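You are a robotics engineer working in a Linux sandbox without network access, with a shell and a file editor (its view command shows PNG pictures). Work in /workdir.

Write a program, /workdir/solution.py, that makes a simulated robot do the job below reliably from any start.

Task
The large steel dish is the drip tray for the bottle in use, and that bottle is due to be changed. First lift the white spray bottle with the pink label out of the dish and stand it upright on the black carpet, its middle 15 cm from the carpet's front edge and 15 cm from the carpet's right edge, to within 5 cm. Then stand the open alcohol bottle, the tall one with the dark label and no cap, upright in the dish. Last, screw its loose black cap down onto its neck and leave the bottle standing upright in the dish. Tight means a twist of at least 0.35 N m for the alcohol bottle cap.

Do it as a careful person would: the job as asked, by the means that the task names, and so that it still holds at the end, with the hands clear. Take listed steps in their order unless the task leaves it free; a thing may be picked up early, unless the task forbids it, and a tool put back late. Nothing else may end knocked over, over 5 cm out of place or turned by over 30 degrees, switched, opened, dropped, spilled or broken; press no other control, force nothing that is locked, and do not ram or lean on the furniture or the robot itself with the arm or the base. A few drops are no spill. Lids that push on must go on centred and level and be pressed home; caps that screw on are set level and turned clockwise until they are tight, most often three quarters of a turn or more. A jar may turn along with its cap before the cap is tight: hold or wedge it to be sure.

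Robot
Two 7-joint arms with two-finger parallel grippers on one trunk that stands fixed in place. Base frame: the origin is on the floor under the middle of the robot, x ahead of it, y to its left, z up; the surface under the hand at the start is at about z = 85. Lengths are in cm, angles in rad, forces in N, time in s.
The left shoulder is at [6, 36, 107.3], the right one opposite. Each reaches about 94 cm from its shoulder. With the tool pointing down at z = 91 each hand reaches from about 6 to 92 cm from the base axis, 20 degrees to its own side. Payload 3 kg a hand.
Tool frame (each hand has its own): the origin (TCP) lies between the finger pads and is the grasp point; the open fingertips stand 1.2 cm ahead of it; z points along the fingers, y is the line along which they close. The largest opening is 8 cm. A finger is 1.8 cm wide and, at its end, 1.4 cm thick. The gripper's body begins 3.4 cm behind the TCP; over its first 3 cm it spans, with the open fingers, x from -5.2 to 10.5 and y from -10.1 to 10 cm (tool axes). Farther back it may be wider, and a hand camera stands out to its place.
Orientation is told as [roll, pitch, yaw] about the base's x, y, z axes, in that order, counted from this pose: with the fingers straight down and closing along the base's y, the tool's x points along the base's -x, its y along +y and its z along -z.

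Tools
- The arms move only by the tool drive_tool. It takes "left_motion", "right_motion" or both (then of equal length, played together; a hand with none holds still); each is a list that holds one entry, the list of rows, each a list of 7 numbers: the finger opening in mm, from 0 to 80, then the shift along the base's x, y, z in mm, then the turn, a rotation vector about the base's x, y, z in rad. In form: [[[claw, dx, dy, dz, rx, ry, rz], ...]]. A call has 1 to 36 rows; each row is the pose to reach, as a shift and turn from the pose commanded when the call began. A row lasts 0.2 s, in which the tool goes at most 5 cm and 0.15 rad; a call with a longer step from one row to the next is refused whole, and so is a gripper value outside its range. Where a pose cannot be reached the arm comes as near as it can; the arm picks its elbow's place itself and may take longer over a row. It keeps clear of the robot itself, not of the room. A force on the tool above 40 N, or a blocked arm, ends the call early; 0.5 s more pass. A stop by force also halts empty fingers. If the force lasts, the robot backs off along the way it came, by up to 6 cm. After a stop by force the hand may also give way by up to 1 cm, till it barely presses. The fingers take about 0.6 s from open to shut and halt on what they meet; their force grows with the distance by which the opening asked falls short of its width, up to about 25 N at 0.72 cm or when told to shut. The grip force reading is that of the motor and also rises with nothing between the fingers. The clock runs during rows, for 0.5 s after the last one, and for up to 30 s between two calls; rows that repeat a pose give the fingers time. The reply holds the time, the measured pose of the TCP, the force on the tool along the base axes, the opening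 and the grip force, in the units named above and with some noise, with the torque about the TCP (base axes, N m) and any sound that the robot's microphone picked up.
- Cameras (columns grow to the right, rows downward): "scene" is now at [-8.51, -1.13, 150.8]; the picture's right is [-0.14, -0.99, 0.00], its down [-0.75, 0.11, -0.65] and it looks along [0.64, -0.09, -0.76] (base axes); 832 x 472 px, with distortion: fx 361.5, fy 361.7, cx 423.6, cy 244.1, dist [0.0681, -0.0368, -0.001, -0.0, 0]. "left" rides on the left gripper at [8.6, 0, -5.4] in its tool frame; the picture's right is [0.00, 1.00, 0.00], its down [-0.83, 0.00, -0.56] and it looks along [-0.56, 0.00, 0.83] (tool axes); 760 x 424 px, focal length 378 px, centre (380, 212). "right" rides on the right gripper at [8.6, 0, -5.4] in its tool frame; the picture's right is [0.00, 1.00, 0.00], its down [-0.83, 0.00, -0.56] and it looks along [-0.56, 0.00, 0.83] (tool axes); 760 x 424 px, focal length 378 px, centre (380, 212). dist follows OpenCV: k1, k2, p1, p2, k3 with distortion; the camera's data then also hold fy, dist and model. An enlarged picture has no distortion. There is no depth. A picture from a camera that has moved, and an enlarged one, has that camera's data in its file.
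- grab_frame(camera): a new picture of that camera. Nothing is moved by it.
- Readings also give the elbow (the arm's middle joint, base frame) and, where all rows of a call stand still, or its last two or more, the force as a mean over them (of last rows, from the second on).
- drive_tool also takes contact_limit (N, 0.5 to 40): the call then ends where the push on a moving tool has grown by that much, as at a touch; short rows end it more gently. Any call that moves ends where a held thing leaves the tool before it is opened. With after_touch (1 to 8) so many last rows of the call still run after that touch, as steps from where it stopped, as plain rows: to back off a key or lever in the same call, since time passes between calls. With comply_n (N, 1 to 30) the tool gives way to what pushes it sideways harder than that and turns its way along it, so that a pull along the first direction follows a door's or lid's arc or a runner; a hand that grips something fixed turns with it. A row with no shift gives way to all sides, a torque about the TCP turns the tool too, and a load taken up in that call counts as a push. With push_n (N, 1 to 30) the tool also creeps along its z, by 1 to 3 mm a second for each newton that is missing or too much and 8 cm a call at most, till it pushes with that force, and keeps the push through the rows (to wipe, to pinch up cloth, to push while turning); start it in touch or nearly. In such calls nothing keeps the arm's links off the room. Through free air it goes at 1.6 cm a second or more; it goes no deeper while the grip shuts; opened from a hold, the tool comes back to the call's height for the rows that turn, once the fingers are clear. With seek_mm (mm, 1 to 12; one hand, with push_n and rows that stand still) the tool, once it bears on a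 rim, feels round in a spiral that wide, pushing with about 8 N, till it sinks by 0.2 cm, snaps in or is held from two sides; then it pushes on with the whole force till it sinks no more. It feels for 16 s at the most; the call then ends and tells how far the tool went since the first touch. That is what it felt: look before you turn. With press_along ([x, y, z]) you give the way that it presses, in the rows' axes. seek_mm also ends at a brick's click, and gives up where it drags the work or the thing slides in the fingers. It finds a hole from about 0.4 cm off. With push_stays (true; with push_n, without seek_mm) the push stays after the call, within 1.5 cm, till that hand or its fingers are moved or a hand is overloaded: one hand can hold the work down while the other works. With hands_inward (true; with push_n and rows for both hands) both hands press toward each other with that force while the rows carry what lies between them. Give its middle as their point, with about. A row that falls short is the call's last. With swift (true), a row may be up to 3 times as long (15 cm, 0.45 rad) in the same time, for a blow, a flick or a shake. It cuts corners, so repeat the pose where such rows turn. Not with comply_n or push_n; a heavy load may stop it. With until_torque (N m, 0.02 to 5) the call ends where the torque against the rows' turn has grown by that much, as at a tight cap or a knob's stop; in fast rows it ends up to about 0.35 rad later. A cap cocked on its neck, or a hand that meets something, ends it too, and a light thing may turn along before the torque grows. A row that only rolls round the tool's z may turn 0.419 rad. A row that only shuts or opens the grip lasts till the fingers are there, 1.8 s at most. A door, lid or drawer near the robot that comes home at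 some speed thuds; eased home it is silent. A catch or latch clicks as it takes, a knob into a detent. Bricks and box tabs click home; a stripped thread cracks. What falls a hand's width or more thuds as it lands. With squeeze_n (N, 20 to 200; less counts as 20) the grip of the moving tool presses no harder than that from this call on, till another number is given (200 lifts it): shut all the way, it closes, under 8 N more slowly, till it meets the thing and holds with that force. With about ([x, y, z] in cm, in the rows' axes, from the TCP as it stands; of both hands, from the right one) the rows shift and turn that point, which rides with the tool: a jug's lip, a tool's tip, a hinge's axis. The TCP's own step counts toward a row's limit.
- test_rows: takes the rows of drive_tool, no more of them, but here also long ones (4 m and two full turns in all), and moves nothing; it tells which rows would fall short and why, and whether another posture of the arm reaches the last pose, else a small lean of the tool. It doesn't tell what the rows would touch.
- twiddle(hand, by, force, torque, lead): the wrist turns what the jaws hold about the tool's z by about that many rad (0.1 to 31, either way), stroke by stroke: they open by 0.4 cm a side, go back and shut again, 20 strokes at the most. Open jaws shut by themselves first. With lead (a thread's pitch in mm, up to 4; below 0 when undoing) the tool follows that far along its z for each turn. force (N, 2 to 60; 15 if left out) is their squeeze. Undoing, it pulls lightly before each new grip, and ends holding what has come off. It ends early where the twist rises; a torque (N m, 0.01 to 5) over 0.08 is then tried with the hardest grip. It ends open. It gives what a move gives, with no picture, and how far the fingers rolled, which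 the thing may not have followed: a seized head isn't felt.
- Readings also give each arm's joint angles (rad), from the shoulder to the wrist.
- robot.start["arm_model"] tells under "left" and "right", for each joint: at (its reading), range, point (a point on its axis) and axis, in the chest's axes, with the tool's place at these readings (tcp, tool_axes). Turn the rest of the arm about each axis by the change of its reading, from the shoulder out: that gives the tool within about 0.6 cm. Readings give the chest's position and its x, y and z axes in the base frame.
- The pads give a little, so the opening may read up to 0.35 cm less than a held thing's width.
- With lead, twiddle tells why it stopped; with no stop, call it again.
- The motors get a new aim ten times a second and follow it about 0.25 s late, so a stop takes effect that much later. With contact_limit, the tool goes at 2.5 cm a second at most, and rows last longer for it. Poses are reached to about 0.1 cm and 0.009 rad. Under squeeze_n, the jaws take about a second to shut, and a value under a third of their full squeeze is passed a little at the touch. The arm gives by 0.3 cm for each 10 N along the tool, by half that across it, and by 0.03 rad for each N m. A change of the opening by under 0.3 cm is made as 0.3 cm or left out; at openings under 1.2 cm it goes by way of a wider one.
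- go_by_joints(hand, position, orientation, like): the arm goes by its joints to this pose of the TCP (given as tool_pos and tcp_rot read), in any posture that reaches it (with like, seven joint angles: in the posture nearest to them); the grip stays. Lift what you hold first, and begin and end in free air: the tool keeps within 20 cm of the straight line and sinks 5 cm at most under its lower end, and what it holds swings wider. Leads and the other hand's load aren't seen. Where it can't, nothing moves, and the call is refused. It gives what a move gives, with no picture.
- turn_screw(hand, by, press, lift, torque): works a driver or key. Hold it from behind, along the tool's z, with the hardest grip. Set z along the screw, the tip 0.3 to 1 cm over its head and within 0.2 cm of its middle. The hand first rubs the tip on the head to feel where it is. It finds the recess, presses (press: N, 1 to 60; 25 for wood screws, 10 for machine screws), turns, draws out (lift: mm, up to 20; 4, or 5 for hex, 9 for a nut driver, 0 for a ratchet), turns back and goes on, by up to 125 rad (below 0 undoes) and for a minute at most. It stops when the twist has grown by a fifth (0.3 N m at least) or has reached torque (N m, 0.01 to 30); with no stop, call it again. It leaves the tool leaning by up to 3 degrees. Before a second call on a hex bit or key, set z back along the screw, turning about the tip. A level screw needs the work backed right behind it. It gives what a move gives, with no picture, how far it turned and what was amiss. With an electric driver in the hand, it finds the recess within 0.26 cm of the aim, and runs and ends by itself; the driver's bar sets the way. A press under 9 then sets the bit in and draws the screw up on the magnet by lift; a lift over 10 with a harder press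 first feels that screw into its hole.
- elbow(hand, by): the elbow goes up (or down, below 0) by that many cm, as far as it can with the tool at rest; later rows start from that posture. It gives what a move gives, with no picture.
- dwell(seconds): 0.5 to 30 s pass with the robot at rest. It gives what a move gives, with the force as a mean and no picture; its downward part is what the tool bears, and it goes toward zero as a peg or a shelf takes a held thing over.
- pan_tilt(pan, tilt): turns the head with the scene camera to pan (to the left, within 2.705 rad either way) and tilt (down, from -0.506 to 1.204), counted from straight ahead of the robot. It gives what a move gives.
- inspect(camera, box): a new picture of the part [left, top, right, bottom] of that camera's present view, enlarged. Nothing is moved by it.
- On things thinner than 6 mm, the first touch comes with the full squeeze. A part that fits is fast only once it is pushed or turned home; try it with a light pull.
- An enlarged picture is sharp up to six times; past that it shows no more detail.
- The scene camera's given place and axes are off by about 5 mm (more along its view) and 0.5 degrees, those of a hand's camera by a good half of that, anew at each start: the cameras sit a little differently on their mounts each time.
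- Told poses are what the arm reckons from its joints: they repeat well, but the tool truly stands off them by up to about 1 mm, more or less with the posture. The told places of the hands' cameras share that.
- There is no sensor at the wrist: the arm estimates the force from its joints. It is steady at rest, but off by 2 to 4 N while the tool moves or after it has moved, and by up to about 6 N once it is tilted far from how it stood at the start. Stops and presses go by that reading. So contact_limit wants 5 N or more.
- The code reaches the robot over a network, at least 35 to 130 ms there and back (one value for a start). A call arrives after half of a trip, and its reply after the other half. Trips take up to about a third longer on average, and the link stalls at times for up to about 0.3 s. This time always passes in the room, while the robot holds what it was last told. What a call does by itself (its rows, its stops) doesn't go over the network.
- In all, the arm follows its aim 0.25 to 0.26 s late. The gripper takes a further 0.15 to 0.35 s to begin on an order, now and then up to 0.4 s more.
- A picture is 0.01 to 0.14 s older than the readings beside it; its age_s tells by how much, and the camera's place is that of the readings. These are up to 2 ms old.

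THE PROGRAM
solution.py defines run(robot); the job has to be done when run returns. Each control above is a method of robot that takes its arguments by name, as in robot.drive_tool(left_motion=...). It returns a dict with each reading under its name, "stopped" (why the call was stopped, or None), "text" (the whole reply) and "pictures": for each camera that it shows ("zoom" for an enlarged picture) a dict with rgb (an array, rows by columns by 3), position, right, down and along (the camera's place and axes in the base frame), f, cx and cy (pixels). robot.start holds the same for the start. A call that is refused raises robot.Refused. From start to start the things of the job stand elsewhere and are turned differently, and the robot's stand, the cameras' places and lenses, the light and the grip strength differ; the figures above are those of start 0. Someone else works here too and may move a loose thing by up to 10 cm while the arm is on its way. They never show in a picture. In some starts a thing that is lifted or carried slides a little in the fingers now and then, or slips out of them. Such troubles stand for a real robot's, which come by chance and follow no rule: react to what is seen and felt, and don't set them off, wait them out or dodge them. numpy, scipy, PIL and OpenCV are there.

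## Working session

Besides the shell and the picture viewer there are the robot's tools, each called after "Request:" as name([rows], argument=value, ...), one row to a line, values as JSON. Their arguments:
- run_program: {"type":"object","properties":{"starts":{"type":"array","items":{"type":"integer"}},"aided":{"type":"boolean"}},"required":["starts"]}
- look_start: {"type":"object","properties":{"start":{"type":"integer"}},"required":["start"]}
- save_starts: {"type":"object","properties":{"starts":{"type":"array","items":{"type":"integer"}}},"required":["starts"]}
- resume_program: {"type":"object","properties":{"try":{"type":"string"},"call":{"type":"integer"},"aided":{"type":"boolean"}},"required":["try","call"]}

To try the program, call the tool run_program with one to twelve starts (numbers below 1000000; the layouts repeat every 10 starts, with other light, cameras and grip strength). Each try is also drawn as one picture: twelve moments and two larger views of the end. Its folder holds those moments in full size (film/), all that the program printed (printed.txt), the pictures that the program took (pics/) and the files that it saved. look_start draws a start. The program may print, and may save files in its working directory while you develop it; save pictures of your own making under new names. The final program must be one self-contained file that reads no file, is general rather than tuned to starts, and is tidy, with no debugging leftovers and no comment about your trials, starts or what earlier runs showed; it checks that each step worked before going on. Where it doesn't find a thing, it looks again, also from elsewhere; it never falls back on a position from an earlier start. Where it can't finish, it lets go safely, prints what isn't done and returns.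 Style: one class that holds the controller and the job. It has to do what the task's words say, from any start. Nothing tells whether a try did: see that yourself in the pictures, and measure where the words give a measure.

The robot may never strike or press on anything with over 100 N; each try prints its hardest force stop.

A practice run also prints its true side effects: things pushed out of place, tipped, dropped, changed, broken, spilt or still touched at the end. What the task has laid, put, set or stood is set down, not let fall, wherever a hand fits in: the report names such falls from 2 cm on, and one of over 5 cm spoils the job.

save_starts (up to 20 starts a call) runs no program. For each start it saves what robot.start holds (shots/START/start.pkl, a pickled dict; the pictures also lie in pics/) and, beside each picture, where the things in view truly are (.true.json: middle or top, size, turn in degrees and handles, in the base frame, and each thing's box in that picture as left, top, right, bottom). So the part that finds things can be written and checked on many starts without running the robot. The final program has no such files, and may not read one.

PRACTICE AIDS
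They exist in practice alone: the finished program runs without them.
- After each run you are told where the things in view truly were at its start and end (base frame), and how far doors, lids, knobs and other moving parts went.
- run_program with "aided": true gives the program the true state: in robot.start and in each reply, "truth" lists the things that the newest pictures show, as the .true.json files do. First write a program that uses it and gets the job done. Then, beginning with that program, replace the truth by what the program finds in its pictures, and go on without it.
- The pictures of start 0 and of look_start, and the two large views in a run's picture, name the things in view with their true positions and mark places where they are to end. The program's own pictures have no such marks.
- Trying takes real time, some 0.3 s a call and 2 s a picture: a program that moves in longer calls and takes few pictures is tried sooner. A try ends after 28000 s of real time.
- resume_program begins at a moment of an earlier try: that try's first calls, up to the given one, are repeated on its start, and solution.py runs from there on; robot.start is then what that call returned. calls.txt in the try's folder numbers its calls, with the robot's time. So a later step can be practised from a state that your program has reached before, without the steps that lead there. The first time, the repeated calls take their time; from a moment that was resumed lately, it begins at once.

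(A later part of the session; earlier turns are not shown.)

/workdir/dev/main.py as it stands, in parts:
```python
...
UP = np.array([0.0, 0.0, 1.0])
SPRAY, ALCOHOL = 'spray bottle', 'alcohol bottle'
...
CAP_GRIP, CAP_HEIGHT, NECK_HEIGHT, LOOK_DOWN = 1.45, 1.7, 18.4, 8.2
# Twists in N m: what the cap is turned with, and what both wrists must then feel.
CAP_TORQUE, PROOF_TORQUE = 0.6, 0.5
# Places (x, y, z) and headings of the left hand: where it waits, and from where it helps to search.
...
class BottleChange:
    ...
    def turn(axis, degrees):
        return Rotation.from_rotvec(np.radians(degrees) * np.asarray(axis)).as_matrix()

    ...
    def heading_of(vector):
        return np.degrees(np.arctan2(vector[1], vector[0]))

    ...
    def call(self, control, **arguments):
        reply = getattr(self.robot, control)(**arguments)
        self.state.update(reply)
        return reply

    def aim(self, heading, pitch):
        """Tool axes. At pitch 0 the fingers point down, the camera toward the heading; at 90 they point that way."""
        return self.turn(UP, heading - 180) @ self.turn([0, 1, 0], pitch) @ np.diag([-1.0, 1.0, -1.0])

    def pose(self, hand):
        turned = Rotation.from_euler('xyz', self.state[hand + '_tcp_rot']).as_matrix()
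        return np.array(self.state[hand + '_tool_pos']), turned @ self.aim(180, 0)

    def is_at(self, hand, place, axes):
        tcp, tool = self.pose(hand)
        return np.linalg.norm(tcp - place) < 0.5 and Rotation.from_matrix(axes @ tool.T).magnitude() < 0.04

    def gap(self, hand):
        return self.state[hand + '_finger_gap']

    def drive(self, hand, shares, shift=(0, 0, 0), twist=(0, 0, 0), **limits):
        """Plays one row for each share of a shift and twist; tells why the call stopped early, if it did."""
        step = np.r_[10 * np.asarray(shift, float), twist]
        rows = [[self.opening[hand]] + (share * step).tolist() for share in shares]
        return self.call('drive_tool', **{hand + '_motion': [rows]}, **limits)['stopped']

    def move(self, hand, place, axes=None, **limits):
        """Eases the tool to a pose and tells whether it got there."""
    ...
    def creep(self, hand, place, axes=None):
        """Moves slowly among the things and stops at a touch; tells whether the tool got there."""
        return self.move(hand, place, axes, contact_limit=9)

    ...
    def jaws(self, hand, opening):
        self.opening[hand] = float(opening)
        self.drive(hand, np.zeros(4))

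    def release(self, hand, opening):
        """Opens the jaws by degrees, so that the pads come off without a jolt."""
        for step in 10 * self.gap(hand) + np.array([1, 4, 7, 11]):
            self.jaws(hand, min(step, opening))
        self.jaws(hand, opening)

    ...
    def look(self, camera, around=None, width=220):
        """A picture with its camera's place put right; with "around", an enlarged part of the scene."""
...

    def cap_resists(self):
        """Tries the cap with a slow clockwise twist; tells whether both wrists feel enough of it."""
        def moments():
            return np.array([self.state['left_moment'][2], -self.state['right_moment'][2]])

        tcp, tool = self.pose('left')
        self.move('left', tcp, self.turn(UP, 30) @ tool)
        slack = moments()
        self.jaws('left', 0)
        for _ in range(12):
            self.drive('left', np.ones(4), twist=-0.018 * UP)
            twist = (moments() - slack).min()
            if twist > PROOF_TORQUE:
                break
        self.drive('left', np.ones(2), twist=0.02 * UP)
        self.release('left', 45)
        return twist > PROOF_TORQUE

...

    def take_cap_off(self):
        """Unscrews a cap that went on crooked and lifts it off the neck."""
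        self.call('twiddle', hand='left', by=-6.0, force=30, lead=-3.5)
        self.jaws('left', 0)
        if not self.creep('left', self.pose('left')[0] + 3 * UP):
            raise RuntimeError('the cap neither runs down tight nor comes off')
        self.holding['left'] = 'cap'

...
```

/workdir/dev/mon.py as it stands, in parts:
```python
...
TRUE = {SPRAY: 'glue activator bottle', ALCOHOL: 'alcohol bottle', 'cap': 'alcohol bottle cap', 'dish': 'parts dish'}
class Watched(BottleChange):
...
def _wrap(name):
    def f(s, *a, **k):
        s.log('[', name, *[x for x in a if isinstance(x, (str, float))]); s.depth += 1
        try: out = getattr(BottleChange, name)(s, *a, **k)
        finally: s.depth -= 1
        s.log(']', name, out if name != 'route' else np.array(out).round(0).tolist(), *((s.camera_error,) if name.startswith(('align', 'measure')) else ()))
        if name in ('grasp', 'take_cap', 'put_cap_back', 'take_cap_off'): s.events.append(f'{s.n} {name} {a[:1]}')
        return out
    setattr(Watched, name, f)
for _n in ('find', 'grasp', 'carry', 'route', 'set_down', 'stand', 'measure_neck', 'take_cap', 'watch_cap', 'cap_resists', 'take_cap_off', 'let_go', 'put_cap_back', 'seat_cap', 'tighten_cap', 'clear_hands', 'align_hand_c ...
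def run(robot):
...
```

```bash
cd /workdir; for d in runs/019_* runs/020_* runs/018_*; do echo "== $d"; sed -n '/\[ cap_resists/,/\] cap_resists/p' $d/diag.txt | grep -E "gap 3\.(1|2)" | sed -E 's/.* M ([-0-9.]+) ([-0-9.]+) q.*/\1,\2/' | tr '\n' ' ' | cut -c1-200; echo; grep -E "fingers rolled|CHANGE alcohol bottle right" $d/diag.txt | tail -3| cut -c1-100; done; head -c 1500 runs/020_start41/calls.txt; ls runs/020_start41
```

```text
== runs/019_start30

== runs/019_start31

== runs/019_start32
0.01,0.54 0.24,0.21 0.52,-0.06 0.29,0.18 0.02,0.62 

201      > fingers rolled: 4.765
221    !! CHANGE alcohol bottle right [0.  0.4 0.1] tilt 0 z 86.4
== runs/019_start33
-0.11,-0.19 0.12,-0.48 0.36,-0.68 0.7,-0.92 0.43,-0.59 

196      > fingers rolled: 4.695
== runs/019_start34
-0.1,0.06 0.09,-0.23 0.31,-0.48 0.35,-0.53 0.37,-0.53 0.37,-0.6 0.4,-0.6 0.39,-0.59 0.39,-0.58 0.45,-0.6 0.16,-0.36 

200      > fingers rolled: 4.102
== runs/019_start35

== runs/019_start36
-0.11,-0.22 0.17,-0.5 0.47,-0.73 0.53,-0.88 0.27,-0.69 

209      > fingers rolled: 4.102
== runs/019_start37

== runs/019_start38
-0.12,-0.49 0.12,-0.69 0.37,-0.87 0.41,-0.9 0.49,-0.86 0.5,-0.86 0.4,-0.84 0.34,-0.9 0.35,-0.86 0.27,-1.0 0.27,-0.99 0.27,-1.0 0.42,-1.12 0.02,-0.82 

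191      > fingers rolled: 4.747
== runs/019_start39
-0.08,-0.27 0.31,-0.43 0.51,-0.55 0.75,-0.81 0.5,-0.59 

36   !! CHANGE alcohol bottle right [-0.   0.   0.4] tilt 0 z 85.0
192      > fingers rolled: 3.962
== runs/020_start40
0.05,-0.17 0.36,-0.42 0.59,-0.63 0.37,-0.41 

188      > fingers rolled: 4.189
== runs/020_start41
0.06,0.34 0.32,0.1 0.49,-0.16 0.49,-0.18 0.39,-0.14 0.38,-0.2 0.44,-0.2 0.31,-0.04 0.38,-0.04 0.47,0.13 0.54,0.02 0.59,0.01 0.59,-0.08 0.39,0.05 0.13,0.36 0.3,0.18 0.57,-0.01 0.65,-0.06 0.61,-0.08 0.6

239      > fingers rolled: -0.367
239   !! CHANGE alcohol bottle right [0.1 0.  0. ] tilt 10 z 86.6
279    !! CHANGE alcohol bottle right [-0.2 -0.1  1.5] tilt 0 z 86.4
== runs/020_start42
0.21,0.38 0.22,0.11 0.37,-0.14 0.7,-0.28 0.44,-0.02 

126    !! CHANGE alcohol bottle right [ 0.  -1.5 -0.1] tilt 0 z 86.4
128    !! CHANGE alcohol bottle right [-0.   1.8  0.3] tilt 0 z 86.4
200      > fingers rolled: 4.189
== runs/020_start43
-0.01,0.28 0.27,0.02 0.34,-0.5 0.35,-0.38 0.31,-0.41 0.47,-0.33 0.46,-0.19 0.4,-0.18 0.49,-0.34 0.46,-0.31 0.58,-0.38 0.42,-0.25 -0.06,0.25 

197      > fingers rolled: 4.189
== runs/020_start45
-0.05,-0.12 0.18,-0.38 0.43,-0.65 0.62,-0.83 0.39,-0.49 

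189      > fingers rolled: 4.852
== runs/020_start47
-0.06,-0.59 0.16,-0.9 0.45,-1.04 0.26,-1.02 0.34,-0.99 0.56,-0.95 0.62,-1.1 0.52,-1.1 0.63,-1.14 0.4,-0.85 

206      > fingers rolled: 4.747
== runs/020_start48
-0.13,-0.17 0.14,-0.3 0.43,-0.62 0.19,-0.3 

200      > fingers rolled: 4.59
== runs/020_start49
-0.16,0.23 0.07,-0.05 0.31,-0.07 0.57,-0.34 0.3,0.02 

194      > fingers rolled: 3.962
== runs/018_start12
-0.09,-0.12 0.17,-0.33 0.41,-0.52 0.58,-0.63 0.29,-0.36 -0.01,-0.11 

114    !! CHANGE alcohol bottle right [ 0.  -0.  -0.8] tilt 0 z 86.4
124  !! CHANGE alcohol bottle right [-0.  -0.   0.8] tilt 0 z 86.4
134      > fingers rolled: 4.102
== runs/018_start21
-0.09,0.06 0.12,-0.23 0.35,-0.54 0.69,-0.9 0.55,-0.65 

104    !! CHANGE alcohol bottle right [ 0.1  0.  -1.3] tilt 0 z 86.4
114  !! CHANGE alcohol bottle right [-0.1 -0.   1.3] tilt 0 z 86.4
127      > fingers rolled: 4.102
== runs/018_start25
0.0,0.26 0.23,0.04 0.44,-0.2 0.63,-0.42 0.37,-0.08 

108    !! CHANGE alcohol bottle right [ 0.1  0.  -1.7] tilt 0 z 86.4
118  !! CHANGE alcohol bottle right [-0.2 -0.   1.7] tilt 0 z 86.4
131      > fingers rolled: 4.014
1 1.1 s pan_tilt
2 4.7 s drive_tool
3 6.6 s drive_tool
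4 6.7 s grab_frame
5 7.4 s grab_frame
6 7.9 s grab_frame
7 8.4 s grab_frame
8 8.7 s inspect
9 8.9 s inspect
10 9.2 s grab_frame
11 9.4 s inspect
12 9.7 s grab_frame
13 10.0 s inspect
14 10.6 s inspect
15 10.8 s inspect
16 15.8 s drive_tool
17 15.8 s inspect
18 16.2 s inspect
19 24.0 s drive_tool
20 24.1 s grab_frame
21 27.3 s drive_tool
22 27.3 s grab_frame
23 27.6 s inspect
24 30.8 s drive_tool
25 32.5 s drive_tool
26 32.6 s inspect
27 33.1 s inspect
28 35.9 s drive_tool
29 36.0 s inspect
30 38.5 s drive_tool
31 38.5 s inspect
32 40.9 s drive_tool
33 41.0 s inspect
34 43.4 s drive_tool
35 43.4 s inspect
36 45.8 s drive_tool
37 45.9 s inspect
38 48.9 s drive_tool
39 48.9 s inspect
40 51.3 s drive_tool
41 51.3 s inspect
42 53.7 s drive_tool
43 53.8 s inspect
44 56.2 s drive_tool
45 56.2 s inspect
46 58.5 s drive_tool
47 58.6 s inspect
48 61.0 s drive_tool
49 61.0 s inspect
50 63.8 s drive_tool
51 63.9 s inspect
52 66.2 s drive_tool
53 67.5 s drive_tool
54 68.8 s drive_tool
55 70.2 s drive_tool
56 71.8 s drive_tool
57 76.7 s drive_tool
58 76.8 s grab_frame
59 77.0 s inspect
60 79.7 s drive_tool
61 82.9 s drive_tool
62 82.9 s inspect
63 85.9 s drive_tool
64 86.0 s inspect
65 86.2 s inspect
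66 94.6 s drive_tool
67 94.7 s grab_frame
68 97.9 s drive_tool
69 98.0 s grab_frame
70 101.6 s drive_tool
71 103.6 s drive_tool
72 103.6 s inspect
73 105.3 s drive_tool
74 105.3 s inspect
75 107.3 s drive_tool
76 107.4 s inspect
77 109.4 scalls.txt
diag.txt
events.txt
film
film.png
pics
printed.txt
solution.py
```

```bash
cd /workdir/dev; cat > e5.py <<'EOF'
def run(robot):
    w = Watched(robot)
    w.opening = dict(left=49.0, right=0.0)
    def show(tag):
        c, b = w.T.get(TRUE['cap'], {}), w.T.get(TRUE[ALCOHOL], {})
        print(tag, 'tool', round(w.heading_of(w.pose('left')[1][:, 0]), 1), 'cap', c.get('turn'), c.get('centre', c.get('top')), 'bot', b.get('turn'), b.get('tilt'), 'M', w.state['left_moment'][2], w.state['right_moment'][2], 'gap', w.gap('left'), w.gap('right'), 'FF', w.state['left_finger_force'], w.state['right_finger_force'])
    w.look('scene'); print(w.T.get(TRUE['cap'])); show('s')
    tcp, tool = w.pose('left')
    w.move('left', tcp, w.turn(UP, 45) @ tool); show('back')
    w.jaws('left', 0); show('shut')
    for i in range(22):
        w.drive('left', np.ones(4), twist=-(0.018 if i < 6 else 0.04) * UP); show(i)
    w.release('left', 45); show('open')
EOF
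cat main.py mon.py e5.py > ../solution.py
```

```text
(no output)
```

Request:
resume_program(try="020_start41", call=196, aided=true)

```text
start 41: the program ran to its end; ended at 408 s after 30 calls; force stops 0; side effects: alcohol is still touched; picture: runs/021_start41/film.png
truly, at the start (base frame, cm): glue activator bottle middle [35.2, -25.0, 95.6], turned -90.0 degrees; black bench carpet top [64.0, 0.0, 85.6], turned -90.0 degrees; alcohol bottle middle [35.1, -12.8, 94.2], turned 58.0 degrees; parts dish top [35.2, -25.0, 86.4], turned -90.0 degrees; activator spray button middle [35.2, -25.0, 105.9], slid to -0.0 (shut 0.0, open 0.4); steel parts dish middle [35.2, -25.0, 87.1], turned -90.0 degrees; alcohol bottle cap middle [35.0, 10.0, 85.8], turned -90.0 degrees
truly, at the end (base frame, cm): glue activator bottle middle [62.8, -6.7, 94.8], turned -118.0 degrees; black bench carpet top [64.0, 0.0, 85.6], turned -90.0 degrees; alcohol bottle middle [35.1, -25.1, 95.7], turned 21.0 degrees; parts dish top [35.2, -25.0, 86.4], turned -90.0 degrees; steel parts dish middle [35.2, -25.0, 87.1], turned -90.0 degrees
truly, parts that move: activator spray button slides from 0 (shut) to 4 (open) mm: -0 at the start, -0 to -0 on the way, -0 at the end; multimeter dial turns from 0 (shut) to 180 (open) degrees: 0 at the start, 0 to 0 on the way, 0 at the end
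None
s tool 47.4 cap None None bot None 4 M 0.05 0.36 gap 4.91 4.54 FF 0.0 31.5
back tool 92.4 cap None None bot None 4 M 0.06 0.36 gap 4.91 4.54 FF 0.1 30.8
shut tool 92.4 cap None None bot None 4 M 0.05 0.35 gap 3.19 4.54 FF 31.0 31.0
0 tool 91.9 cap None None bot None 4 M 0.19 0.19 gap 3.19 4.54 FF 30.8 30.6
1 tool 91.3 cap None None bot None 4 M 0.37 0.04 gap 3.19 4.54 FF 30.8 30.7
2 tool 90.5 cap None None bot None 4 M 0.62 -0.28 gap 3.19 4.54 FF 30.8 30.6
3 tool 89.7 cap None None bot None 4 M 0.71 -0.35 gap 3.19 4.54 FF 31.1 30.7
4 tool 88.6 cap None None bot None 4 M 0.8 -0.36 gap 3.19 4.54 FF 30.4 31.2
5 tool 87.7 cap None None bot None 4 M 0.71 -0.33 gap 3.19 4.54 FF 31.2 31.1
6 tool 85.3 cap None None bot None 4 M 0.72 -0.28 gap 3.21 4.54 FF 31.2 31.1
7 tool 83.0 cap None None bot None 4 M 0.67 -0.24 gap 3.21 4.54 FF 31.2 31.0
8 tool 80.5 cap None None bot None 4 M 0.64 -0.23 gap 3.21 4.54 FF 30.6 31.0
9 tool 77.8 cap None None bot None 4 M 0.41 -0.09 gap 3.21 4.54 FF 31.3 31.1
10 tool 75.5 cap None None bot None 4 M 0.46 -0.08 gap 3.21 4.54 FF 31.2 30.9
11 tool 73.5 cap None None bot None 4 M 0.51 -0.14 gap 3.19 4.54 FF 30.8 30.6
12 tool 71.0 cap None None bot None 4 M 0.45 -0.09 gap 3.16 4.54 FF 30.0 30.3
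13 tool 68.9 cap None None bot None 4 M 0.46 -0.21 gap 3.16 4.54 FF 29.9 31.6
14 tool 66.7 cap None None bot None 5 M 0.6 -0.2 gap 3.16 4.54 FF 29.7 31.2
15 tool 64.3 cap None None bot None 5 M 0.49 -0.15 gap 3.16 4.54 FF 29.8 30.4
16 tool 61.3 cap None None bot None 5 M 0.15 0.11 gap 3.05 4.54 FF 27.0 31.2
17 tool 58.9 cap None None bot None 5 M 0.33 0.05 gap 3.0 4.54 FF 25.0 31.2
18 tool 56.7 cap None None bot None 5 M 0.25 0.02 gap 2.97 4.54 FF 31.0 31.1
19 tool 54.6 cap None None bot None 5 M 0.35 0.0 gap 2.94 4.54 FF 29.9 31.1
20 tool 52.5 cap None None bot None 5 M 0.49 0.01 gap 2.92 4.54 FF 28.9 31.1
21 tool 49.4 cap None None bot None 5 M 0.11 0.31 gap 2.78 4.54 FF 24.9 31.1
open tool 49.2 cap None None bot None 5 M 0.17 0.34 gap 4.48 4.54 FF 0.1 31.0
```

```bash
cd /workdir/dev; cat > e5.py <<'EOF'
def run(robot):
    w = Watched(robot)
    w.opening = dict(left=42.0, right=0.0)
    def show(tag):
        w.look('scene'); w.look('left')
        c, b = w.T.get(TRUE['cap'], {}), w.T.get(TRUE[ALCOHOL], {})
        print(tag, 'tcp', w.pose('left')[0], round(w.heading_of(w.pose('left')[1][:, 0]), 1), 'cap', c.get('turned'), c.get('centre', c.get('top')), 'bot', b.get('turned'), b.get('tilt'), b.get('centre'), 'M', w.state['left_moment'][2], w.state['right_moment'][2], 'gap', w.gap('left'), w.gap('right'))
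    show('s'); print(w.T.get(TRUE['cap']), w.T.get(TRUE[ALCOHOL]))
    grip = w.pose('left')[0]
    for i in range(6):
        r = w.call('twiddle', hand='left', by=1.0, force=20, torque=0.6, lead=3.5); print(r['fingers rolled'], r['stopped']); show(i)
        w.opening['left'] = 10 * w.gap('left')
        if r['stopped']: break
        w.move('left', np.r_[grip[:2], w.pose('left')[0][2]], w.aim(180, 0))
EOF
cat main.py mon.py e5.py > ../solution.py
```

```text
(no output)
```

Request:
resume_program(try="020_start41", call=195, aided=true)

```text
start 41: the program ran to its end; ended at 391 s after 26 calls; force stops 0; side effects: alcohol is still touched; picture: runs/022_start41/film.png
truly, at the start (base frame, cm): glue activator bottle middle [35.2, -25.0, 95.6], turned -90.0 degrees; black bench carpet top [64.0, 0.0, 85.6], turned -90.0 degrees; alcohol bottle middle [35.1, -12.8, 94.2], turned 58.0 degrees; parts dish top [35.2, -25.0, 86.4], turned -90.0 degrees; activator spray button middle [35.2, -25.0, 105.9], slid to -0.0 (shut 0.0, open 0.4); steel parts dish middle [35.2, -25.0, 87.1], turned -90.0 degrees; alcohol bottle cap middle [35.0, 10.0, 85.8], turned -90.0 degrees
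truly, at the end (base frame, cm): glue activator bottle middle [62.8, -6.7, 94.8], turned -118.0 degrees; black bench carpet top [64.0, 0.0, 85.6], turned -90.0 degrees; alcohol bottle middle [35.2, -25.2, 95.6], turned 21.0 degrees; parts dish top [35.2, -25.0, 86.4], turned -90.0 degrees; alcohol bottle cap middle [35.2, -25.2, 104.3], turned 23.0 degrees; steel parts dish middle [35.2, -25.0, 87.1], turned -90.0 degrees
truly, parts that move: activator spray button slides from 0 (shut) to 4 (open) mm: -0 at the start, -0 to -0 on the way, -0 at the end; multimeter dial turns from 0 (shut) to 180 (open) degrees: 0 at the start, 0 to 0 on the way, 0 at the end
s tcp [ 35.08 -25.23 105.23] 179.9 cap None [35.2, -25.2, 104.6] bot None 0 [35.2, -25.2, 95.6] M 0.1 0.35 gap 4.19 4.56
{'name': 'alcohol bottle cap', 'centre': [35.2, -25.2, 104.6], 'size': [3.3, 3.3, 1.7], 'yaw': -75.0, 'tilt': 0, 'foot_top_z': [103.7, 105.4]} {'name': 'alcohol bottle', 'centre': [35.2, -25.2, 95.6], 'size': [4.6, 4.6, 18.4], 'yaw': 21.0, 'tilt': 0, 'foot_top_z': [86.4, 104.8]}
0.995 None
0 tcp [ 35.15 -25.21 105.17] 122.6 cap None [35.2, -25.2, 104.5] bot None 0 [35.2, -25.2, 95.6] M -0.02 0.37 gap 4.89 4.56
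0.995 None
1 tcp [ 35.14 -25.16 105.08] 122.9 cap None [35.2, -25.2, 104.5] bot None 0 [35.2, -25.2, 95.6] M 0.06 0.46 gap 4.91 4.56
0.995 None
2 tcp [ 35.14 -25.18 105.08] 122.6 cap None [35.2, -25.2, 104.4] bot None 0 [35.2, -25.2, 95.6] M 0.0 0.28 gap 5.05 4.56
0.995 None
3 tcp [ 35.04 -25.2  105.01] 122.7 cap None [35.2, -25.2, 104.3] bot None 0 [35.2, -25.2, 95.6] M -0.01 0.4 gap 5.05 4.56
0.995 None
4 tcp [ 35.11 -25.24 105.  ] 122.7 cap None [35.2, -25.3, 104.3] bot None 0 [35.2, -25.2, 95.6] M 0.09 0.38 gap 4.94 4.56
0.995 None
5 tcp [ 35.14 -25.13 104.94] 122.6 cap None [35.2, -25.2, 104.3] bot None 0 [35.2, -25.2, 95.6] M 0.04 0.32 gap 4.91 4.56
```

```bash
cd /workdir/dev; sed -i "s/get('turned')/get('yaw')/g; s/range(6)/range(9)/" e5.py; cat main.py mon.py e5.py > ../solution.py
```

```text
(no output)
```

Request:
resume_program(try="020_start41", call=195, aided=true)

```text
start 41: the program ran to its end; ended at 434 s after 38 calls; force stops 0; side effects: alcohol is still touched; picture: runs/023_start41/film.png
truly, at the start (base frame, cm): glue activator bottle middle [35.2, -25.0, 95.6], turned -90.0 degrees; black bench carpet top [64.0, 0.0, 85.6], turned -90.0 degrees; alcohol bottle middle [35.1, -12.8, 94.2], turned 58.0 degrees; parts dish top [35.2, -25.0, 86.4], turned -90.0 degrees; activator spray button middle [35.2, -25.0, 105.9], slid to -0.0 (shut 0.0, open 0.4); steel parts dish middle [35.2, -25.0, 87.1], turned -90.0 degrees; alcohol bottle cap middle [35.0, 10.0, 85.8], turned -90.0 degrees
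truly, at the end (base frame, cm): glue activator bottle middle [62.8, -6.7, 94.8], turned -118.0 degrees; black bench carpet top [64.0, 0.0, 85.6], turned -90.0 degrees; alcohol bottle middle [35.2, -25.2, 95.6], turned 21.0 degrees; parts dish top [35.2, -25.0, 86.4], turned -90.0 degrees; alcohol bottle cap middle [35.3, -25.3, 104.3], turned 20.0 degrees; steel parts dish middle [35.2, -25.0, 87.1], turned -90.0 degrees
truly, parts that move: activator spray button slides from 0 (shut) to 4 (open) mm: -0 at the start, -0 to -0 on the way, -0 at the end
s tcp [ 35.08 -25.23 105.23] 179.9 cap -75.0 [35.2, -25.2, 104.6] bot 21.0 0 [35.2, -25.2, 95.6] M 0.1 0.35 gap 4.19 4.56
{'name': 'alcohol bottle cap', 'centre': [35.2, -25.2, 104.6], 'size': [3.3, 3.3, 1.7], 'yaw': -75.0, 'tilt': 0, 'foot_top_z': [103.7, 105.4]} {'name': 'alcohol bottle', 'centre': [35.2, -25.2, 95.6], 'size': [4.6, 4.6, 18.4], 'yaw': 21.0, 'tilt': 0, 'foot_top_z': [86.4, 104.8]}
0.995 None
0 tcp [ 35.18 -25.23 105.15] 122.6 cap -133.0 [35.2, -25.2, 104.5] bot 21.0 0 [35.2, -25.2, 95.6] M -0.02 0.37 gap 4.89 4.56
0.995 None
1 tcp [ 35.09 -25.21 105.08] 122.9 cap 170.0 [35.2, -25.2, 104.5] bot 21.0 0 [35.2, -25.2, 95.6] M 0.06 0.5 gap 5.02 4.56
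0.995 None
2 tcp [ 35.14 -25.17 105.03] 122.6 cap 113.0 [35.2, -25.2, 104.4] bot 21.0 0 [35.2, -25.2, 95.6] M 0.02 0.34 gap 5.05 4.56
0.995 None
3 tcp [ 35.08 -25.19 104.99] 122.6 cap 56.0 [35.2, -25.2, 104.3] bot 21.0 0 [35.2, -25.2, 95.6] M 0.04 0.36 gap 5.05 4.56
0.995 None
4 tcp [ 35.12 -25.23 104.91] 122.7 cap 27.0 [35.2, -25.2, 104.3] bot 21.0 0 [35.2, -25.2, 95.6] M 0.1 0.34 gap 4.94 4.56
0.995 None
5 tcp [ 35.27 -25.39 104.97] 116.6 cap 21.0 [35.3, -25.4, 104.3] bot 21.0 1 [35.2, -25.2, 95.6] M 0.05 0.36 gap 4.94 4.54
0.995 None
6 tcp [ 35.07 -25.   105.01] 122.5 cap 21.0 [35.3, -25.3, 104.3] bot 21.0 1 [35.2, -25.2, 95.6] M 0.15 0.33 gap 5.02 4.54
0.995 None
7 tcp [ 35.23 -25.25 104.93] 123.0 cap 20.0 [35.3, -25.2, 104.3] bot 21.0 1 [35.2, -25.2, 95.6] M 0.12 0.38 gap 5.0 4.54
0.995 None
8 tcp [ 35.1  -25.07 104.96] 122.8 cap 20.0 [35.3, -25.3, 104.3] bot 21.0 1 [35.2, -25.2, 95.6] M 0.06 0.31 gap 5.02 4.54
```

```bash
cd /workdir/dev; python - <<'EOF'
s = open('main.py').read()
a = s.index('    def cap_resists(self):'); b = s.index('    def take_cap_off(self):')
s = s[:a] + '''    def try_cap(self):
        """Twists the cap slowly clockwise with the hardest grip; returns the most that the two wrists felt of it."""
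        def moment():
            return (self.state['left_moment'][2] - self.state['right_moment'][2]) / 2

        tcp, tool = self.pose('left')
        self.move('left', tcp, self.turn(UP, 30) @ tool)
        slack, most = moment(), 0.0
        self.jaws('left', 0)
        for _ in range(7):
            self.drive('left', np.ones(4), twist=-0.018 * UP)
            most = max(most, moment() - slack)
            if most > CAP_TORQUE:
                break
        self.drive('left', np.ones(2), twist=0.02 * UP)
        self.release('left', 48)
        return most

    def tighten_cap(self):
        """Turns the seated cap clockwise until it is tight; tells whether it took to its thread."""
        self.jaws('left', 42)
        self.holding['left'] = None
        grip, tool, turned = np.r_[self.pose('left')[0][:2], self.place['cap'][2] + CAP_GRIP], self.aim(180, 0), 0.0
        for by in (5.5, 2.0, 2.0):
            if not self.is_at('left', grip, tool):
                self.creep('left', grip, tool)
            reply = self.call('twiddle', hand='left', by=by, force=20, torque=CAP_TORQUE, lead=3.5)
            self.opening['left'] = 10 * self.gap('left')
            turned += abs(reply['fingers rolled'])
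            twist = self.try_cap()
            if twist > PROOF_TORQUE:
                return turned > 2.5
            grip[2] = self.pose('left')[0][2]
        if twist > PROOF_TORQUE / 2:
            raise RuntimeError('the fingers slip on the cap before it is surely tight')
        return False

''' + s[b:]
s = s.replace('''# Twists in N m: what the cap is turned with, and what both wrists must then feel.
CAP_TORQUE, PROOF_TORQUE = 0.6, 0.5''', '''# Twists in N m: what the cap is turned with, and the least that counts as tight.
CAP_TORQUE, PROOF_TORQUE = 0.55, 0.43''')
open('main.py', 'w').write(s)
m = open('mon.py').read().replace("'cap_resists'", "'try_cap'").replace("if name in ('grasp', 'take_cap', 'put_cap_back', 'take_cap_off'): s.events.append(f'{s.n} {name} {a[:1]}')", "if name in ('grasp', 'take_cap', 'put_cap_back', 'take_cap_off'): s.events.append(f'{s.n} {name} {a[:1]}')\n        if name == 'try_cap': s.events.append(f'{s.n} twist {out:.2f}')")
open('mon.py', 'w').write(m)
EOF
cat main.py mon.py > ../solution.py; grep -n "try_cap" mon.py | cut -c1-80
```

```text
55:        if name == 'try_cap': s.events.append(f'{s.n} twist {out:.2f}')
58:for _n in ('find', 'grasp', 'carry', 'route', 'set_down', 'stand', 'measure_n
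```

Request:
run_program(starts=[41,44,46,50,51,52,53,54,55,56,57,58], aided=true)

```text
start 41: the program ran to its end; ended at 285 s after 166 calls; force stops 0; side effects: none; picture: runs/024_start41/film.png
truly, at the start (base frame, cm): glue activator bottle middle [35.2, -25.0, 95.6], turned -90.0 degrees; black bench carpet top [64.0, 0.0, 85.6], turned -90.0 degrees; alcohol bottle middle [35.1, -12.8, 94.2], turned 58.0 degrees; parts dish top [35.2, -25.0, 86.4], turned -90.0 degrees; activator spray button middle [35.2, -25.0, 105.9], slid to -0.0 (shut 0.0, open 0.4); steel parts dish middle [35.2, -25.0, 87.1], turned -90.0 degrees; alcohol bottle cap middle [35.0, 10.0, 85.8], turned -90.0 degrees
truly, at the end (base frame, cm): glue activator bottle middle [62.5, -6.5, 94.8], turned -117.0 degrees; black bench carpet top [64.0, 0.0, 85.6], turned -90.0 degrees; alcohol bottle middle [35.0, -24.9, 95.6], turned 15.0 degrees; parts dish top [35.2, -25.0, 86.4], turned -90.0 degrees; alcohol bottle cap middle [35.0, -24.9, 104.3], turned 3.0 degrees; activator spray button middle [62.5, -6.5, 105.1], slid to -0.0 (shut 0.0, open 0.4); steel parts dish middle [35.2, -25.0, 87.1], turned -90.0 degrees; cored solder wire middle [77.6, -39.9, 85.1], turned -87.0 degrees; soldering iron middle [83.5, -42.8, 88.9], turned -90.0 degrees
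truly, parts that move: activator spray button slides from 0 (shut) to 4 (open) mm: -0 at the start, -0 to -0 on the way, -0 at the end; multimeter dial turns from 0 (shut) to 180 (open) degrees: 0 at the start, 0 to 0 on the way, 0 at the end
Done.

start 44: the program ran to its end; ended at 293 s after 166 calls; force stops 0; side effects: none; picture: runs/024_start44/film.png
truly, at the start (base frame, cm): glue activator bottle middle [40.2, -20.0, 95.6], turned -90.0 degrees; black bench carpet top [69.0, 5.0, 85.6], turned -90.0 degrees; alcohol bottle middle [42.3, 9.0, 94.2], turned 73.0 degrees; parts dish top [40.2, -20.0, 86.4], turned -90.0 degrees; activator spray button middle [40.2, -20.0, 105.9], slid to -0.0 (shut 0.0, open 0.4); alcohol bottle cap middle [40.0, 15.0, 85.8], turned -90.0 degrees; steel parts dish middle [40.2, -20.0, 87.1], turned -90.0 degrees
truly, at the end (base frame, cm): glue activator bottle middle [67.9, -1.1, 94.8], turned -118.0 degrees; black bench carpet top [69.0, 5.0, 85.6], turned -90.0 degrees; alcohol bottle middle [40.3, -20.1, 95.6], turned 125.0 degrees; parts dish top [40.2, -20.0, 86.4], turned -90.0 degrees; alcohol bottle cap middle [40.3, -20.1, 104.3], turned 9.0 degrees; steel parts dish middle [40.2, -20.0, 87.1], turned -90.0 degrees; activator spray button middle [67.9, -1.1, 105.1], slid to -0.0 (shut 0.0, open 0.4)
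truly, parts that move: activator spray button slides from 0 (shut) to 4 (open) mm: -0 at the start, -0 to -0 on the way, -0 at the end; multimeter dial turns from 0 (shut) to 180 (open) degrees: 0 at the start, 0 to 0 on the way, 0 at the end
Done.

start 46: the program ran to its end; ended at 284 s after 164 calls; force stops 0; side effects: none; picture: runs/024_start46/film.png
truly, at the start (base frame, cm): glue activator bottle middle [40.2, -25.0, 95.6], turned -90.0 degrees; black bench carpet top [69.0, 0.0, 85.6], turned -90.0 degrees; alcohol bottle middle [39.6, -4.7, 94.2], turned 60.0 degrees; parts dish top [40.2, -25.0, 86.4], turned -90.0 degrees; activator spray button middle [40.2, -25.0, 105.9], slid to -0.0 (shut 0.0, open 0.4); steel parts dish middle [40.2, -25.0, 87.1], turned -90.0 degrees; alcohol bottle cap middle [40.0, 10.0, 85.8], turned -90.0 degrees
truly, at the end (base frame, cm): glue activator bottle middle [67.0, -6.2, 94.8], turned -117.0 degrees; black bench carpet top [69.0, 0.0, 85.6], turned -90.0 degrees; alcohol bottle middle [40.1, -25.0, 95.6], turned 20.0 degrees; parts dish top [40.2, -25.0, 86.4], turned -90.0 degrees; alcohol bottle cap middle [40.1, -25.0, 104.3], turned 18.0 degrees; steel parts dish middle [40.2, -25.0, 87.1], turned -90.0 degrees; activator spray button middle [67.0, -6.2, 105.1], slid to -0.0 (shut 0.0, open 0.4)
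truly, parts that move: activator spray button slides from 0 (shut) to 4 (open) mm: -0 at the start, -0 to -0 on the way, -0 at the end; multimeter dial turns from 0 (shut) to 180 (open) degrees: 0 at the start, 0 to 0 on the way, 0 at the end
Done.

start 50: the program ran to its end; ended at 291 s after 163 calls; force stops 0; side effects: none; picture: runs/024_start50/film.png
truly, at the start (base frame, cm): glue activator bottle middle [35.2, -20.0, 95.6], turned -90.0 degrees; black bench carpet top [64.0, 5.0, 85.6], turned -90.0 degrees; alcohol bottle middle [33.6, 2.9, 94.2], turned 76.0 degrees; parts dish top [35.2, -20.0, 86.4], turned -90.0 degrees; activator spray button middle [35.2, -20.0, 105.9], slid to -0.0 (shut 0.0, open 0.4); steel parts dish middle [35.2, -20.0, 87.1], turned -90.0 degrees; alcohol bottle cap middle [35.0, 15.0, 85.8], turned -90.0 degrees; test lead middle [85.5, 14.9, 86.3]; amplifier fuse middle [79.0, -4.0, 85.9], turned -20.0 degrees; test lead plug middle [91.7, 15.8, 88.8], turned -110.0 degrees; cored solder wire middle [77.6, -34.9, 85.1], turned -87.0 degrees; test lead plug middle [92.2, 17.1, 88.8], turned -110.0 degrees; multimeter dial middle [90.8, 3.9, 89.1], turned to 0.0 degrees (shut 0.0, open 180.0); test lead middle [90.5, 18.6, 86.5]; soldering iron middle [83.5, -37.8, 88.9], turned -90.0 degrees
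truly, at the end (base frame, cm): glue activator bottle middle [63.2, -1.7, 94.8], turned -118.0 degrees; black bench carpet top [64.0, 5.0, 85.6], turned -90.0 degrees; alcohol bottle middle [35.1, -19.8, 95.6], turned 122.0 degrees; parts dish top [35.2, -20.0, 86.4], turned -90.0 degrees; alcohol bottle cap middle [35.1, -19.8, 104.3], turned -12.0 degrees; steel parts dish middle [35.2, -20.0, 87.1], turned -90.0 degrees; activator spray button middle [63.2, -1.7, 105.1], slid to -0.0 (shut 0.0, open 0.4); soldering iron middle [83.5, -37.8, 88.9], turned -90.0 degrees
truly, parts that move: activator spray button slides from 0 (shut) to 4 (open) mm: -0 at the start, -0 to -0 on the way, -0 at the end; multimeter dial turns from 0 (shut) to 180 (open) degrees: 0 at the start, 0 to 0 on the way, 0 at the end
Done.

start 51: the program ran to its end; ended at 277 s after 161 calls; force stops 0; side effects: none; picture: runs/024_start51/film.png
truly, at the start (base frame, cm): glue activator bottle middle [35.2, -25.0, 95.6], turned -90.0 degrees; black bench carpet top [64.0, 0.0, 85.6], turned -90.0 degrees; alcohol bottle middle [35.1, -12.8, 94.2], turned 58.0 degrees; parts dish top [35.2, -25.0, 86.4], turned -90.0 degrees; activator spray button middle [35.2, -25.0, 105.9], slid to -0.0 (shut 0.0, open 0.4); steel parts dish middle [35.2, -25.0, 87.1], turned -90.0 degrees; alcohol bottle cap middle [35.0, 10.0, 85.8], turned -90.0 degrees
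truly, at the end (base frame, cm): glue activator bottle middle [62.4, -6.2, 94.8], turned -118.0 degrees; black bench carpet top [64.0, 0.0, 85.6], turned -90.0 degrees; alcohol bottle middle [35.2, -25.0, 95.6], turned 22.0 degrees; parts dish top [35.2, -25.0, 86.4], turned -90.0 degrees; alcohol bottle cap middle [35.2, -25.0, 104.3], turned 6.0 degrees; activator spray button middle [62.4, -6.2, 105.1], slid to -0.0 (shut 0.0, open 0.4); steel parts dish middle [35.2, -25.0, 87.1], turned -90.0 degrees; soldering iron middle [83.5, -42.8, 88.9], turned -90.0 degrees
truly, parts that move: activator spray button slides from 0 (shut) to 4 (open) mm: -0 at the start, -0 to -0 on the way, -0 at the end; multimeter dial turns from 0 (shut) to 180 (open) degrees: 0 at the start, 0 to 0 on the way, 0 at the end
Done.

start 52: the program ran to its end; ended at 279 s after 161 calls; force stops 0; side effects: none; picture: runs/024_start52/film.png
truly, at the start (base frame, cm): glue activator bottle middle [40.2, -20.0, 95.6], turned -90.0 degrees; black bench carpet top [69.0, 5.0, 85.6], turned -90.0 degrees; alcohol bottle middle [41.8, -1.4, 94.2], turned -106.0 degrees; parts dish top [40.2, -20.0, 86.4], turned -90.0 degrees; activator spray button middle [40.2, -20.0, 105.9], slid to -0.0 (shut 0.0, open 0.4); alcohol bottle cap middle [40.0, 15.0, 85.8], turned -90.0 degrees
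truly, at the end (base frame, cm): glue activator bottle middle [67.3, -1.8, 94.8], turned -118.0 degrees; black bench carpet top [69.0, 5.0, 85.6], turned -90.0 degrees; alcohol bottle middle [40.2, -20.1, 95.6], turned -63.0 degrees; parts dish top [40.2, -20.0, 86.4], turned -90.0 degrees; alcohol bottle cap middle [40.2, -20.1, 104.3], turned 3.0 degrees; steel parts dish middle [40.2, -20.0, 87.1], turned -90.0 degrees; activator spray button middle [67.3, -1.8, 105.1], slid to -0.0 (shut 0.0, open 0.4)
truly, parts that move: activator spray button slides from 0 (shut) to 4 (open) mm: -0 at the start, -0 to -0 on the way, -0 at the end; multimeter dial turns from 0 (shut) to 180 (open) degrees: 0 at the start, 0 to 0 on the way, 0 at the end
Done.

start 53: the program ran to its end; ended at 317 s after 188 calls; force stops 0; side effects: none; picture: runs/024_start53/film.png
truly, at the start (base frame, cm): glue activator bottle middle [35.2, -20.0, 95.6], turned -90.0 degrees; black bench carpet top [64.0, 5.0, 85.6], turned -90.0 degrees; alcohol bottle middle [34.2, 1.3, 94.2], turned -150.0 degrees; parts dish top [35.2, -20.0, 86.4], turned -90.0 degrees; activator spray button middle [35.2, -20.0, 105.9], slid to -0.0 (shut 0.0, open 0.4); alcohol bottle cap middle [35.0, 15.0, 85.8], turned -90.0 degrees; steel parts dish middle [35.2, -20.0, 87.1], turned -90.0 degrees
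truly, at the end (base frame, cm): glue activator bottle middle [62.5, -1.5, 94.8], turned -132.0 degrees; black bench carpet top [64.0, 5.0, 85.6], turned -90.0 degrees; alcohol bottle middle [35.2, -20.0, 95.6], turned -157.0 degrees; parts dish top [35.2, -20.0, 86.4], turned -90.0 degrees; alcohol bottle cap middle [35.2, -20.0, 104.3], turned 5.0 degrees; steel parts dish middle [35.2, -20.0, 87.1], turned -90.0 degrees; activator spray button middle [62.5, -1.5, 105.1], slid to -0.0 (shut 0.0, open 0.4); cored solder wire middle [77.7, -34.9, 85.1], turned -87.0 degrees; soldering iron middle [83.5, -37.8, 88.9], turned -90.0 degrees
truly, parts that move: activator spray button slides from 0 (shut) to 4 (open) mm: -0 at the start, -0 to -0 on the way, -0 at the end; multimeter dial turns from 0 (shut) to 180 (open) degrees: 0 at the start, 0 to 0 on the way, 0 at the end; soldering heat dial turns from -120 (shut) to 120 (open) degrees: -0 at the start, -0 to -0 on the way, -0 at the end
Done.

start 54: the program ran to its end; ended at 298 s after 175 calls; force stops 0; side effects: none; picture: runs/024_start54/film.png
truly, at the start (base frame, cm): glue activator bottle middle [40.2, -20.0, 95.6], turned -90.0 degrees; black bench carpet top [69.0, 5.0, 85.6], turned -90.0 degrees; alcohol bottle middle [42.3, 9.0, 94.2], turned 73.0 degrees; parts dish top [40.2, -20.0, 86.4], turned -90.0 degrees; activator spray button middle [40.2, -20.0, 105.9], slid to -0.0 (shut 0.0, open 0.4); steel parts dish middle [40.2, -20.0, 87.1], turned -90.0 degrees; alcohol bottle cap middle [40.0, 15.0, 85.8], turned -90.0 degrees; grey jack lead middle [83.5, 45.5, 89.4]
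truly, at the end (base frame, cm): glue activator bottle middle [68.1, -1.7, 94.8], turned -118.0 degrees; black bench carpet top [69.0, 5.0, 85.6], turned -90.0 degrees; alcohol bottle middle [40.2, -19.8, 95.6], turned 124.0 degrees; parts dish top [40.2, -20.0, 86.4], turned -90.0 degrees; alcohol bottle cap middle [40.2, -19.8, 104.3], turned 8.0 degrees; steel parts dish middle [40.2, -20.0, 87.1], turned -90.0 degrees; activator spray button middle [68.1, -1.7, 105.1], slid to -0.0 (shut 0.0, open 0.4)
truly, parts that move: activator spray button slides from 0 (shut) to 4 (open) mm: -0 at the start, -0 to -0 on the way, -0 at the end; multimeter dial turns from 0 (shut) to 180 (open) degrees: 0 at the start, 0 to 0 on the way, 0 at the end
Done.

start 55: the program ran to its end; ended at 293 s after 154 calls; force stops 0; side effects: none; picture: runs/024_start55/film.png
truly, at the start (base frame, cm): glue activator bottle middle [45.2, -20.0, 95.6], turned -90.0 degrees; black bench carpet top [74.0, 5.0, 85.6], turned -90.0 degrees; alcohol bottle middle [45.8, -7.5, 94.2], turned 170.0 degrees; parts dish top [45.2, -20.0, 86.4], turned -90.0 degrees; activator spray button middle [45.2, -20.0, 105.9], slid to -0.0 (shut 0.0, open 0.4); steel parts dish middle [45.2, -20.0, 87.1], turned -90.0 degrees; alcohol bottle cap middle [45.0, 15.0, 85.8], turned -90.0 degrees
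truly, at the end (base frame, cm): glue activator bottle middle [72.3, -1.6, 94.8], turned -118.0 degrees; black bench carpet top [74.0, 5.0, 85.6], turned -90.0 degrees; alcohol bottle middle [44.9, -19.9, 95.6], turned -158.0 degrees; parts dish top [45.2, -20.0, 86.4], turned -90.0 degrees; alcohol bottle cap middle [44.9, -19.9, 104.3], turned 0.0 degrees; steel parts dish middle [45.2, -20.0, 87.1], turned -90.0 degrees; activator spray button middle [72.3, -1.6, 105.1], slid to -0.0 (shut 0.0, open 0.4)
truly, parts that move: activator spray button slides from 0 (shut) to 4 (open) mm: -0 at the start, -0 to -0 on the way, -0 at the end; multimeter dial turns from 0 (shut) to 180 (open) degrees: 0 at the start, 0 to 0 on the way, 0 at the end
Done.

start 56: the program ran to its end; ended at 284 s after 158 calls; force stops 0; side effects: none; picture: runs/024_start56/film.png
truly, at the start (base frame, cm): glue activator bottle middle [40.2, -25.0, 95.6], turned -90.0 degrees; black bench carpet top [69.0, 0.0, 85.6], turned -90.0 degrees; alcohol bottle middle [39.6, -4.7, 94.2], turned 60.0 degrees; parts dish top [40.2, -25.0, 86.4], turned -90.0 degrees; activator spray button middle [40.2, -25.0, 105.9], slid to -0.0 (shut 0.0, open 0.4); steel parts dish middle [40.2, -25.0, 87.1], turned -90.0 degrees; alcohol bottle cap middle [40.0, 10.0, 85.8], turned -90.0 degrees
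truly, at the end (base frame, cm): glue activator bottle middle [67.4, -6.5, 94.8], turned -118.0 degrees; black bench carpet top [69.0, 0.0, 85.6], turned -90.0 degrees; alcohol bottle middle [40.7, -25.4, 95.6], turned 33.0 degrees; parts dish top [40.2, -25.0, 86.4], turned -90.0 degrees; alcohol bottle cap middle [40.7, -25.4, 104.3], turned 4.0 degrees; steel parts dish middle [40.2, -25.0, 87.1], turned -90.0 degrees; activator spray button middle [67.4, -6.5, 105.1], slid to -0.0 (shut 0.0, open 0.4)
truly, parts that move: activator spray button slides from 0 (shut) to 4 (open) mm: -0 at the start, -0 to -0 on the way, -0 at the end; multimeter dial turns from 0 (shut) to 180 (open) degrees: 0 at the start, 0 to 0 on the way, 0 at the end
Done.

start 57: the program ran to its end; ended at 282 s after 167 calls; force stops 0; side effects: none; picture: runs/024_start57/film.png
truly, at the start (base frame, cm): glue activator bottle middle [40.2, -20.0, 95.6], turned -90.0 degrees; black bench carpet top [69.0, 5.0, 85.6], turned -90.0 degrees; alcohol bottle middle [40.1, 8.9, 94.2], turned -16.0 degrees; parts dish top [40.2, -20.0, 86.4], turned -90.0 degrees; activator spray button middle [40.2, -20.0, 105.9], slid to -0.0 (shut 0.0, open 0.4); steel parts dish middle [40.2, -20.0, 87.1], turned -90.0 degrees; cored solder wire middle [82.6, -34.9, 85.1], turned -87.0 degrees; soldering iron middle [88.5, -37.8, 88.9], turned -90.0 degrees; single coil pickup middle [86.5, -9.6, 86.3], turned -82.0 degrees; amplifier fuse middle [84.0, -4.0, 85.9], turned -20.0 degrees; alcohol bottle cap middle [40.0, 15.0, 85.8], turned -90.0 degrees
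truly, at the end (base frame, cm): glue activator bottle middle [67.3, -1.6, 94.8], turned -118.0 degrees; black bench carpet top [69.0, 5.0, 85.6], turned -90.0 degrees; alcohol bottle middle [40.2, -19.9, 95.6], turned 36.0 degrees; parts dish top [40.2, -20.0, 86.4], turned -90.0 degrees; alcohol bottle cap middle [40.2, -19.9, 104.3], turned -9.0 degrees; steel parts dish middle [40.2, -20.0, 87.1], turned -90.0 degrees; activator spray button middle [67.3, -1.6, 105.1], slid to -0.0 (shut 0.0, open 0.4)
truly, parts that move: activator spray button slides from 0 (shut) to 4 (open) mm: -0 at the start, -0 to -0 on the way, -0 at the end; multimeter dial turns from 0 (shut) to 180 (open) degrees: 0 at the start, 0 to 0 on the way, 0 at the end
Done.

start 58: the program ran to its end; ended at 282 s after 161 calls; force stops 0; side effects: none; picture: runs/024_start58/film.png
truly, at the start (base frame, cm): glue activator bottle middle [45.2, -20.0, 95.6], turned -90.0 degrees; black bench carpet top [74.0, 5.0, 85.6], turned -90.0 degrees; alcohol bottle middle [46.3, -1.9, 94.2], turned 148.0 degrees; parts dish top [45.2, -20.0, 86.4], turned -90.0 degrees; activator spray button middle [45.2, -20.0, 105.9], slid to -0.0 (shut 0.0, open 0.4); alcohol bottle cap middle [45.0, 15.0, 85.8], turned -90.0 degrees; steel parts dish middle [45.2, -20.0, 87.1], turned -90.0 degrees
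truly, at the end (base frame, cm): glue activator bottle middle [72.3, -1.3, 94.8], turned -118.0 degrees; black bench carpet top [74.0, 5.0, 85.6], turned -90.0 degrees; alcohol bottle middle [45.4, -19.8, 95.6], turned 111.0 degrees; parts dish top [45.2, -20.0, 86.4], turned -90.0 degrees; alcohol bottle cap middle [45.4, -19.8, 104.3], turned 4.0 degrees; steel parts dish middle [45.2, -20.0, 87.1], turned -90.0 degrees; activator spray button middle [72.3, -1.3, 105.1], slid to -0.0 (shut 0.0, open 0.4)
truly, parts that move: activator spray button slides from 0 (shut) to 4 (open) mm: -0 at the start, -0 to -0 on the way, -0 at the end; multimeter dial turns from 0 (shut) to 180 (open) degrees: 0 at the start, 0 to 0 on the way, 0 at the end
Done.
```

```bash
cd /workdir; for d in runs/024_*; do echo -n "$d: "; grep -v -E "grasp|take_cap " $d/events.txt | tr '\n' '|' | cut -c1-420; echo; done
```

```text
runs/024_start41: 42 CHANGE spray bottle right [-1.  -0.  -0.2] tilt 3 z 85.8|55 CHANGE spray bottle right [-0.1 -0.2 -0.1] tilt 0 z 85.6|145 twist 0.61|166 calls t=284.4|

runs/024_start44: 146 twist 0.57|155 CHANGE alcohol bottle right [-0.   0.2 -0.3] tilt 0 z 86.4|166 calls t=292.4|

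runs/024_start46: 41 CHANGE spray bottle right [-1.6 -0.1 -0.3] tilt 2 z 85.6|53 CHANGE spray bottle right [-0.1 -0.4 -0.1] tilt 0 z 85.6|144 twist 0.60|164 calls t=283.2|

runs/024_start50: 143 twist 0.56|163 calls t=290.1|

runs/024_start51: 140 twist 0.60|161 calls t=276.1|

runs/024_start52: 140 twist 0.66|161 calls t=277.9|

runs/024_start53: 27 CHANGE spray bottle right [-2.3 -0.  -0. ] tilt 1 z 88.4|33 CHANGE spray bottle right [-0.7  0.  -0. ] tilt 0 z 90.0|167 twist 0.57|188 calls t=316.1|

runs/024_start54: 154 twist 0.58|175 calls t=296.9|

runs/024_start55: 134 twist 0.66|154 calls t=291.9|

runs/024_start56: 87 CHANGE alcohol bottle right [-0.   0.1 -0.5] tilt 0 z 86.4|90 CHANGE alcohol bottle right [-0.   0.4  0.1] tilt 0 z 86.4|138 twist 0.60|158 calls t=283.4|

runs/024_start57: 70 CHANGE alcohol bottle right [-2.2 -0.   0.3] tilt 1 z 85.0|146 twist 0.70|167 calls t=280.9|

runs/024_start58: 140 twist 0.60|161 calls t=280.5|
```

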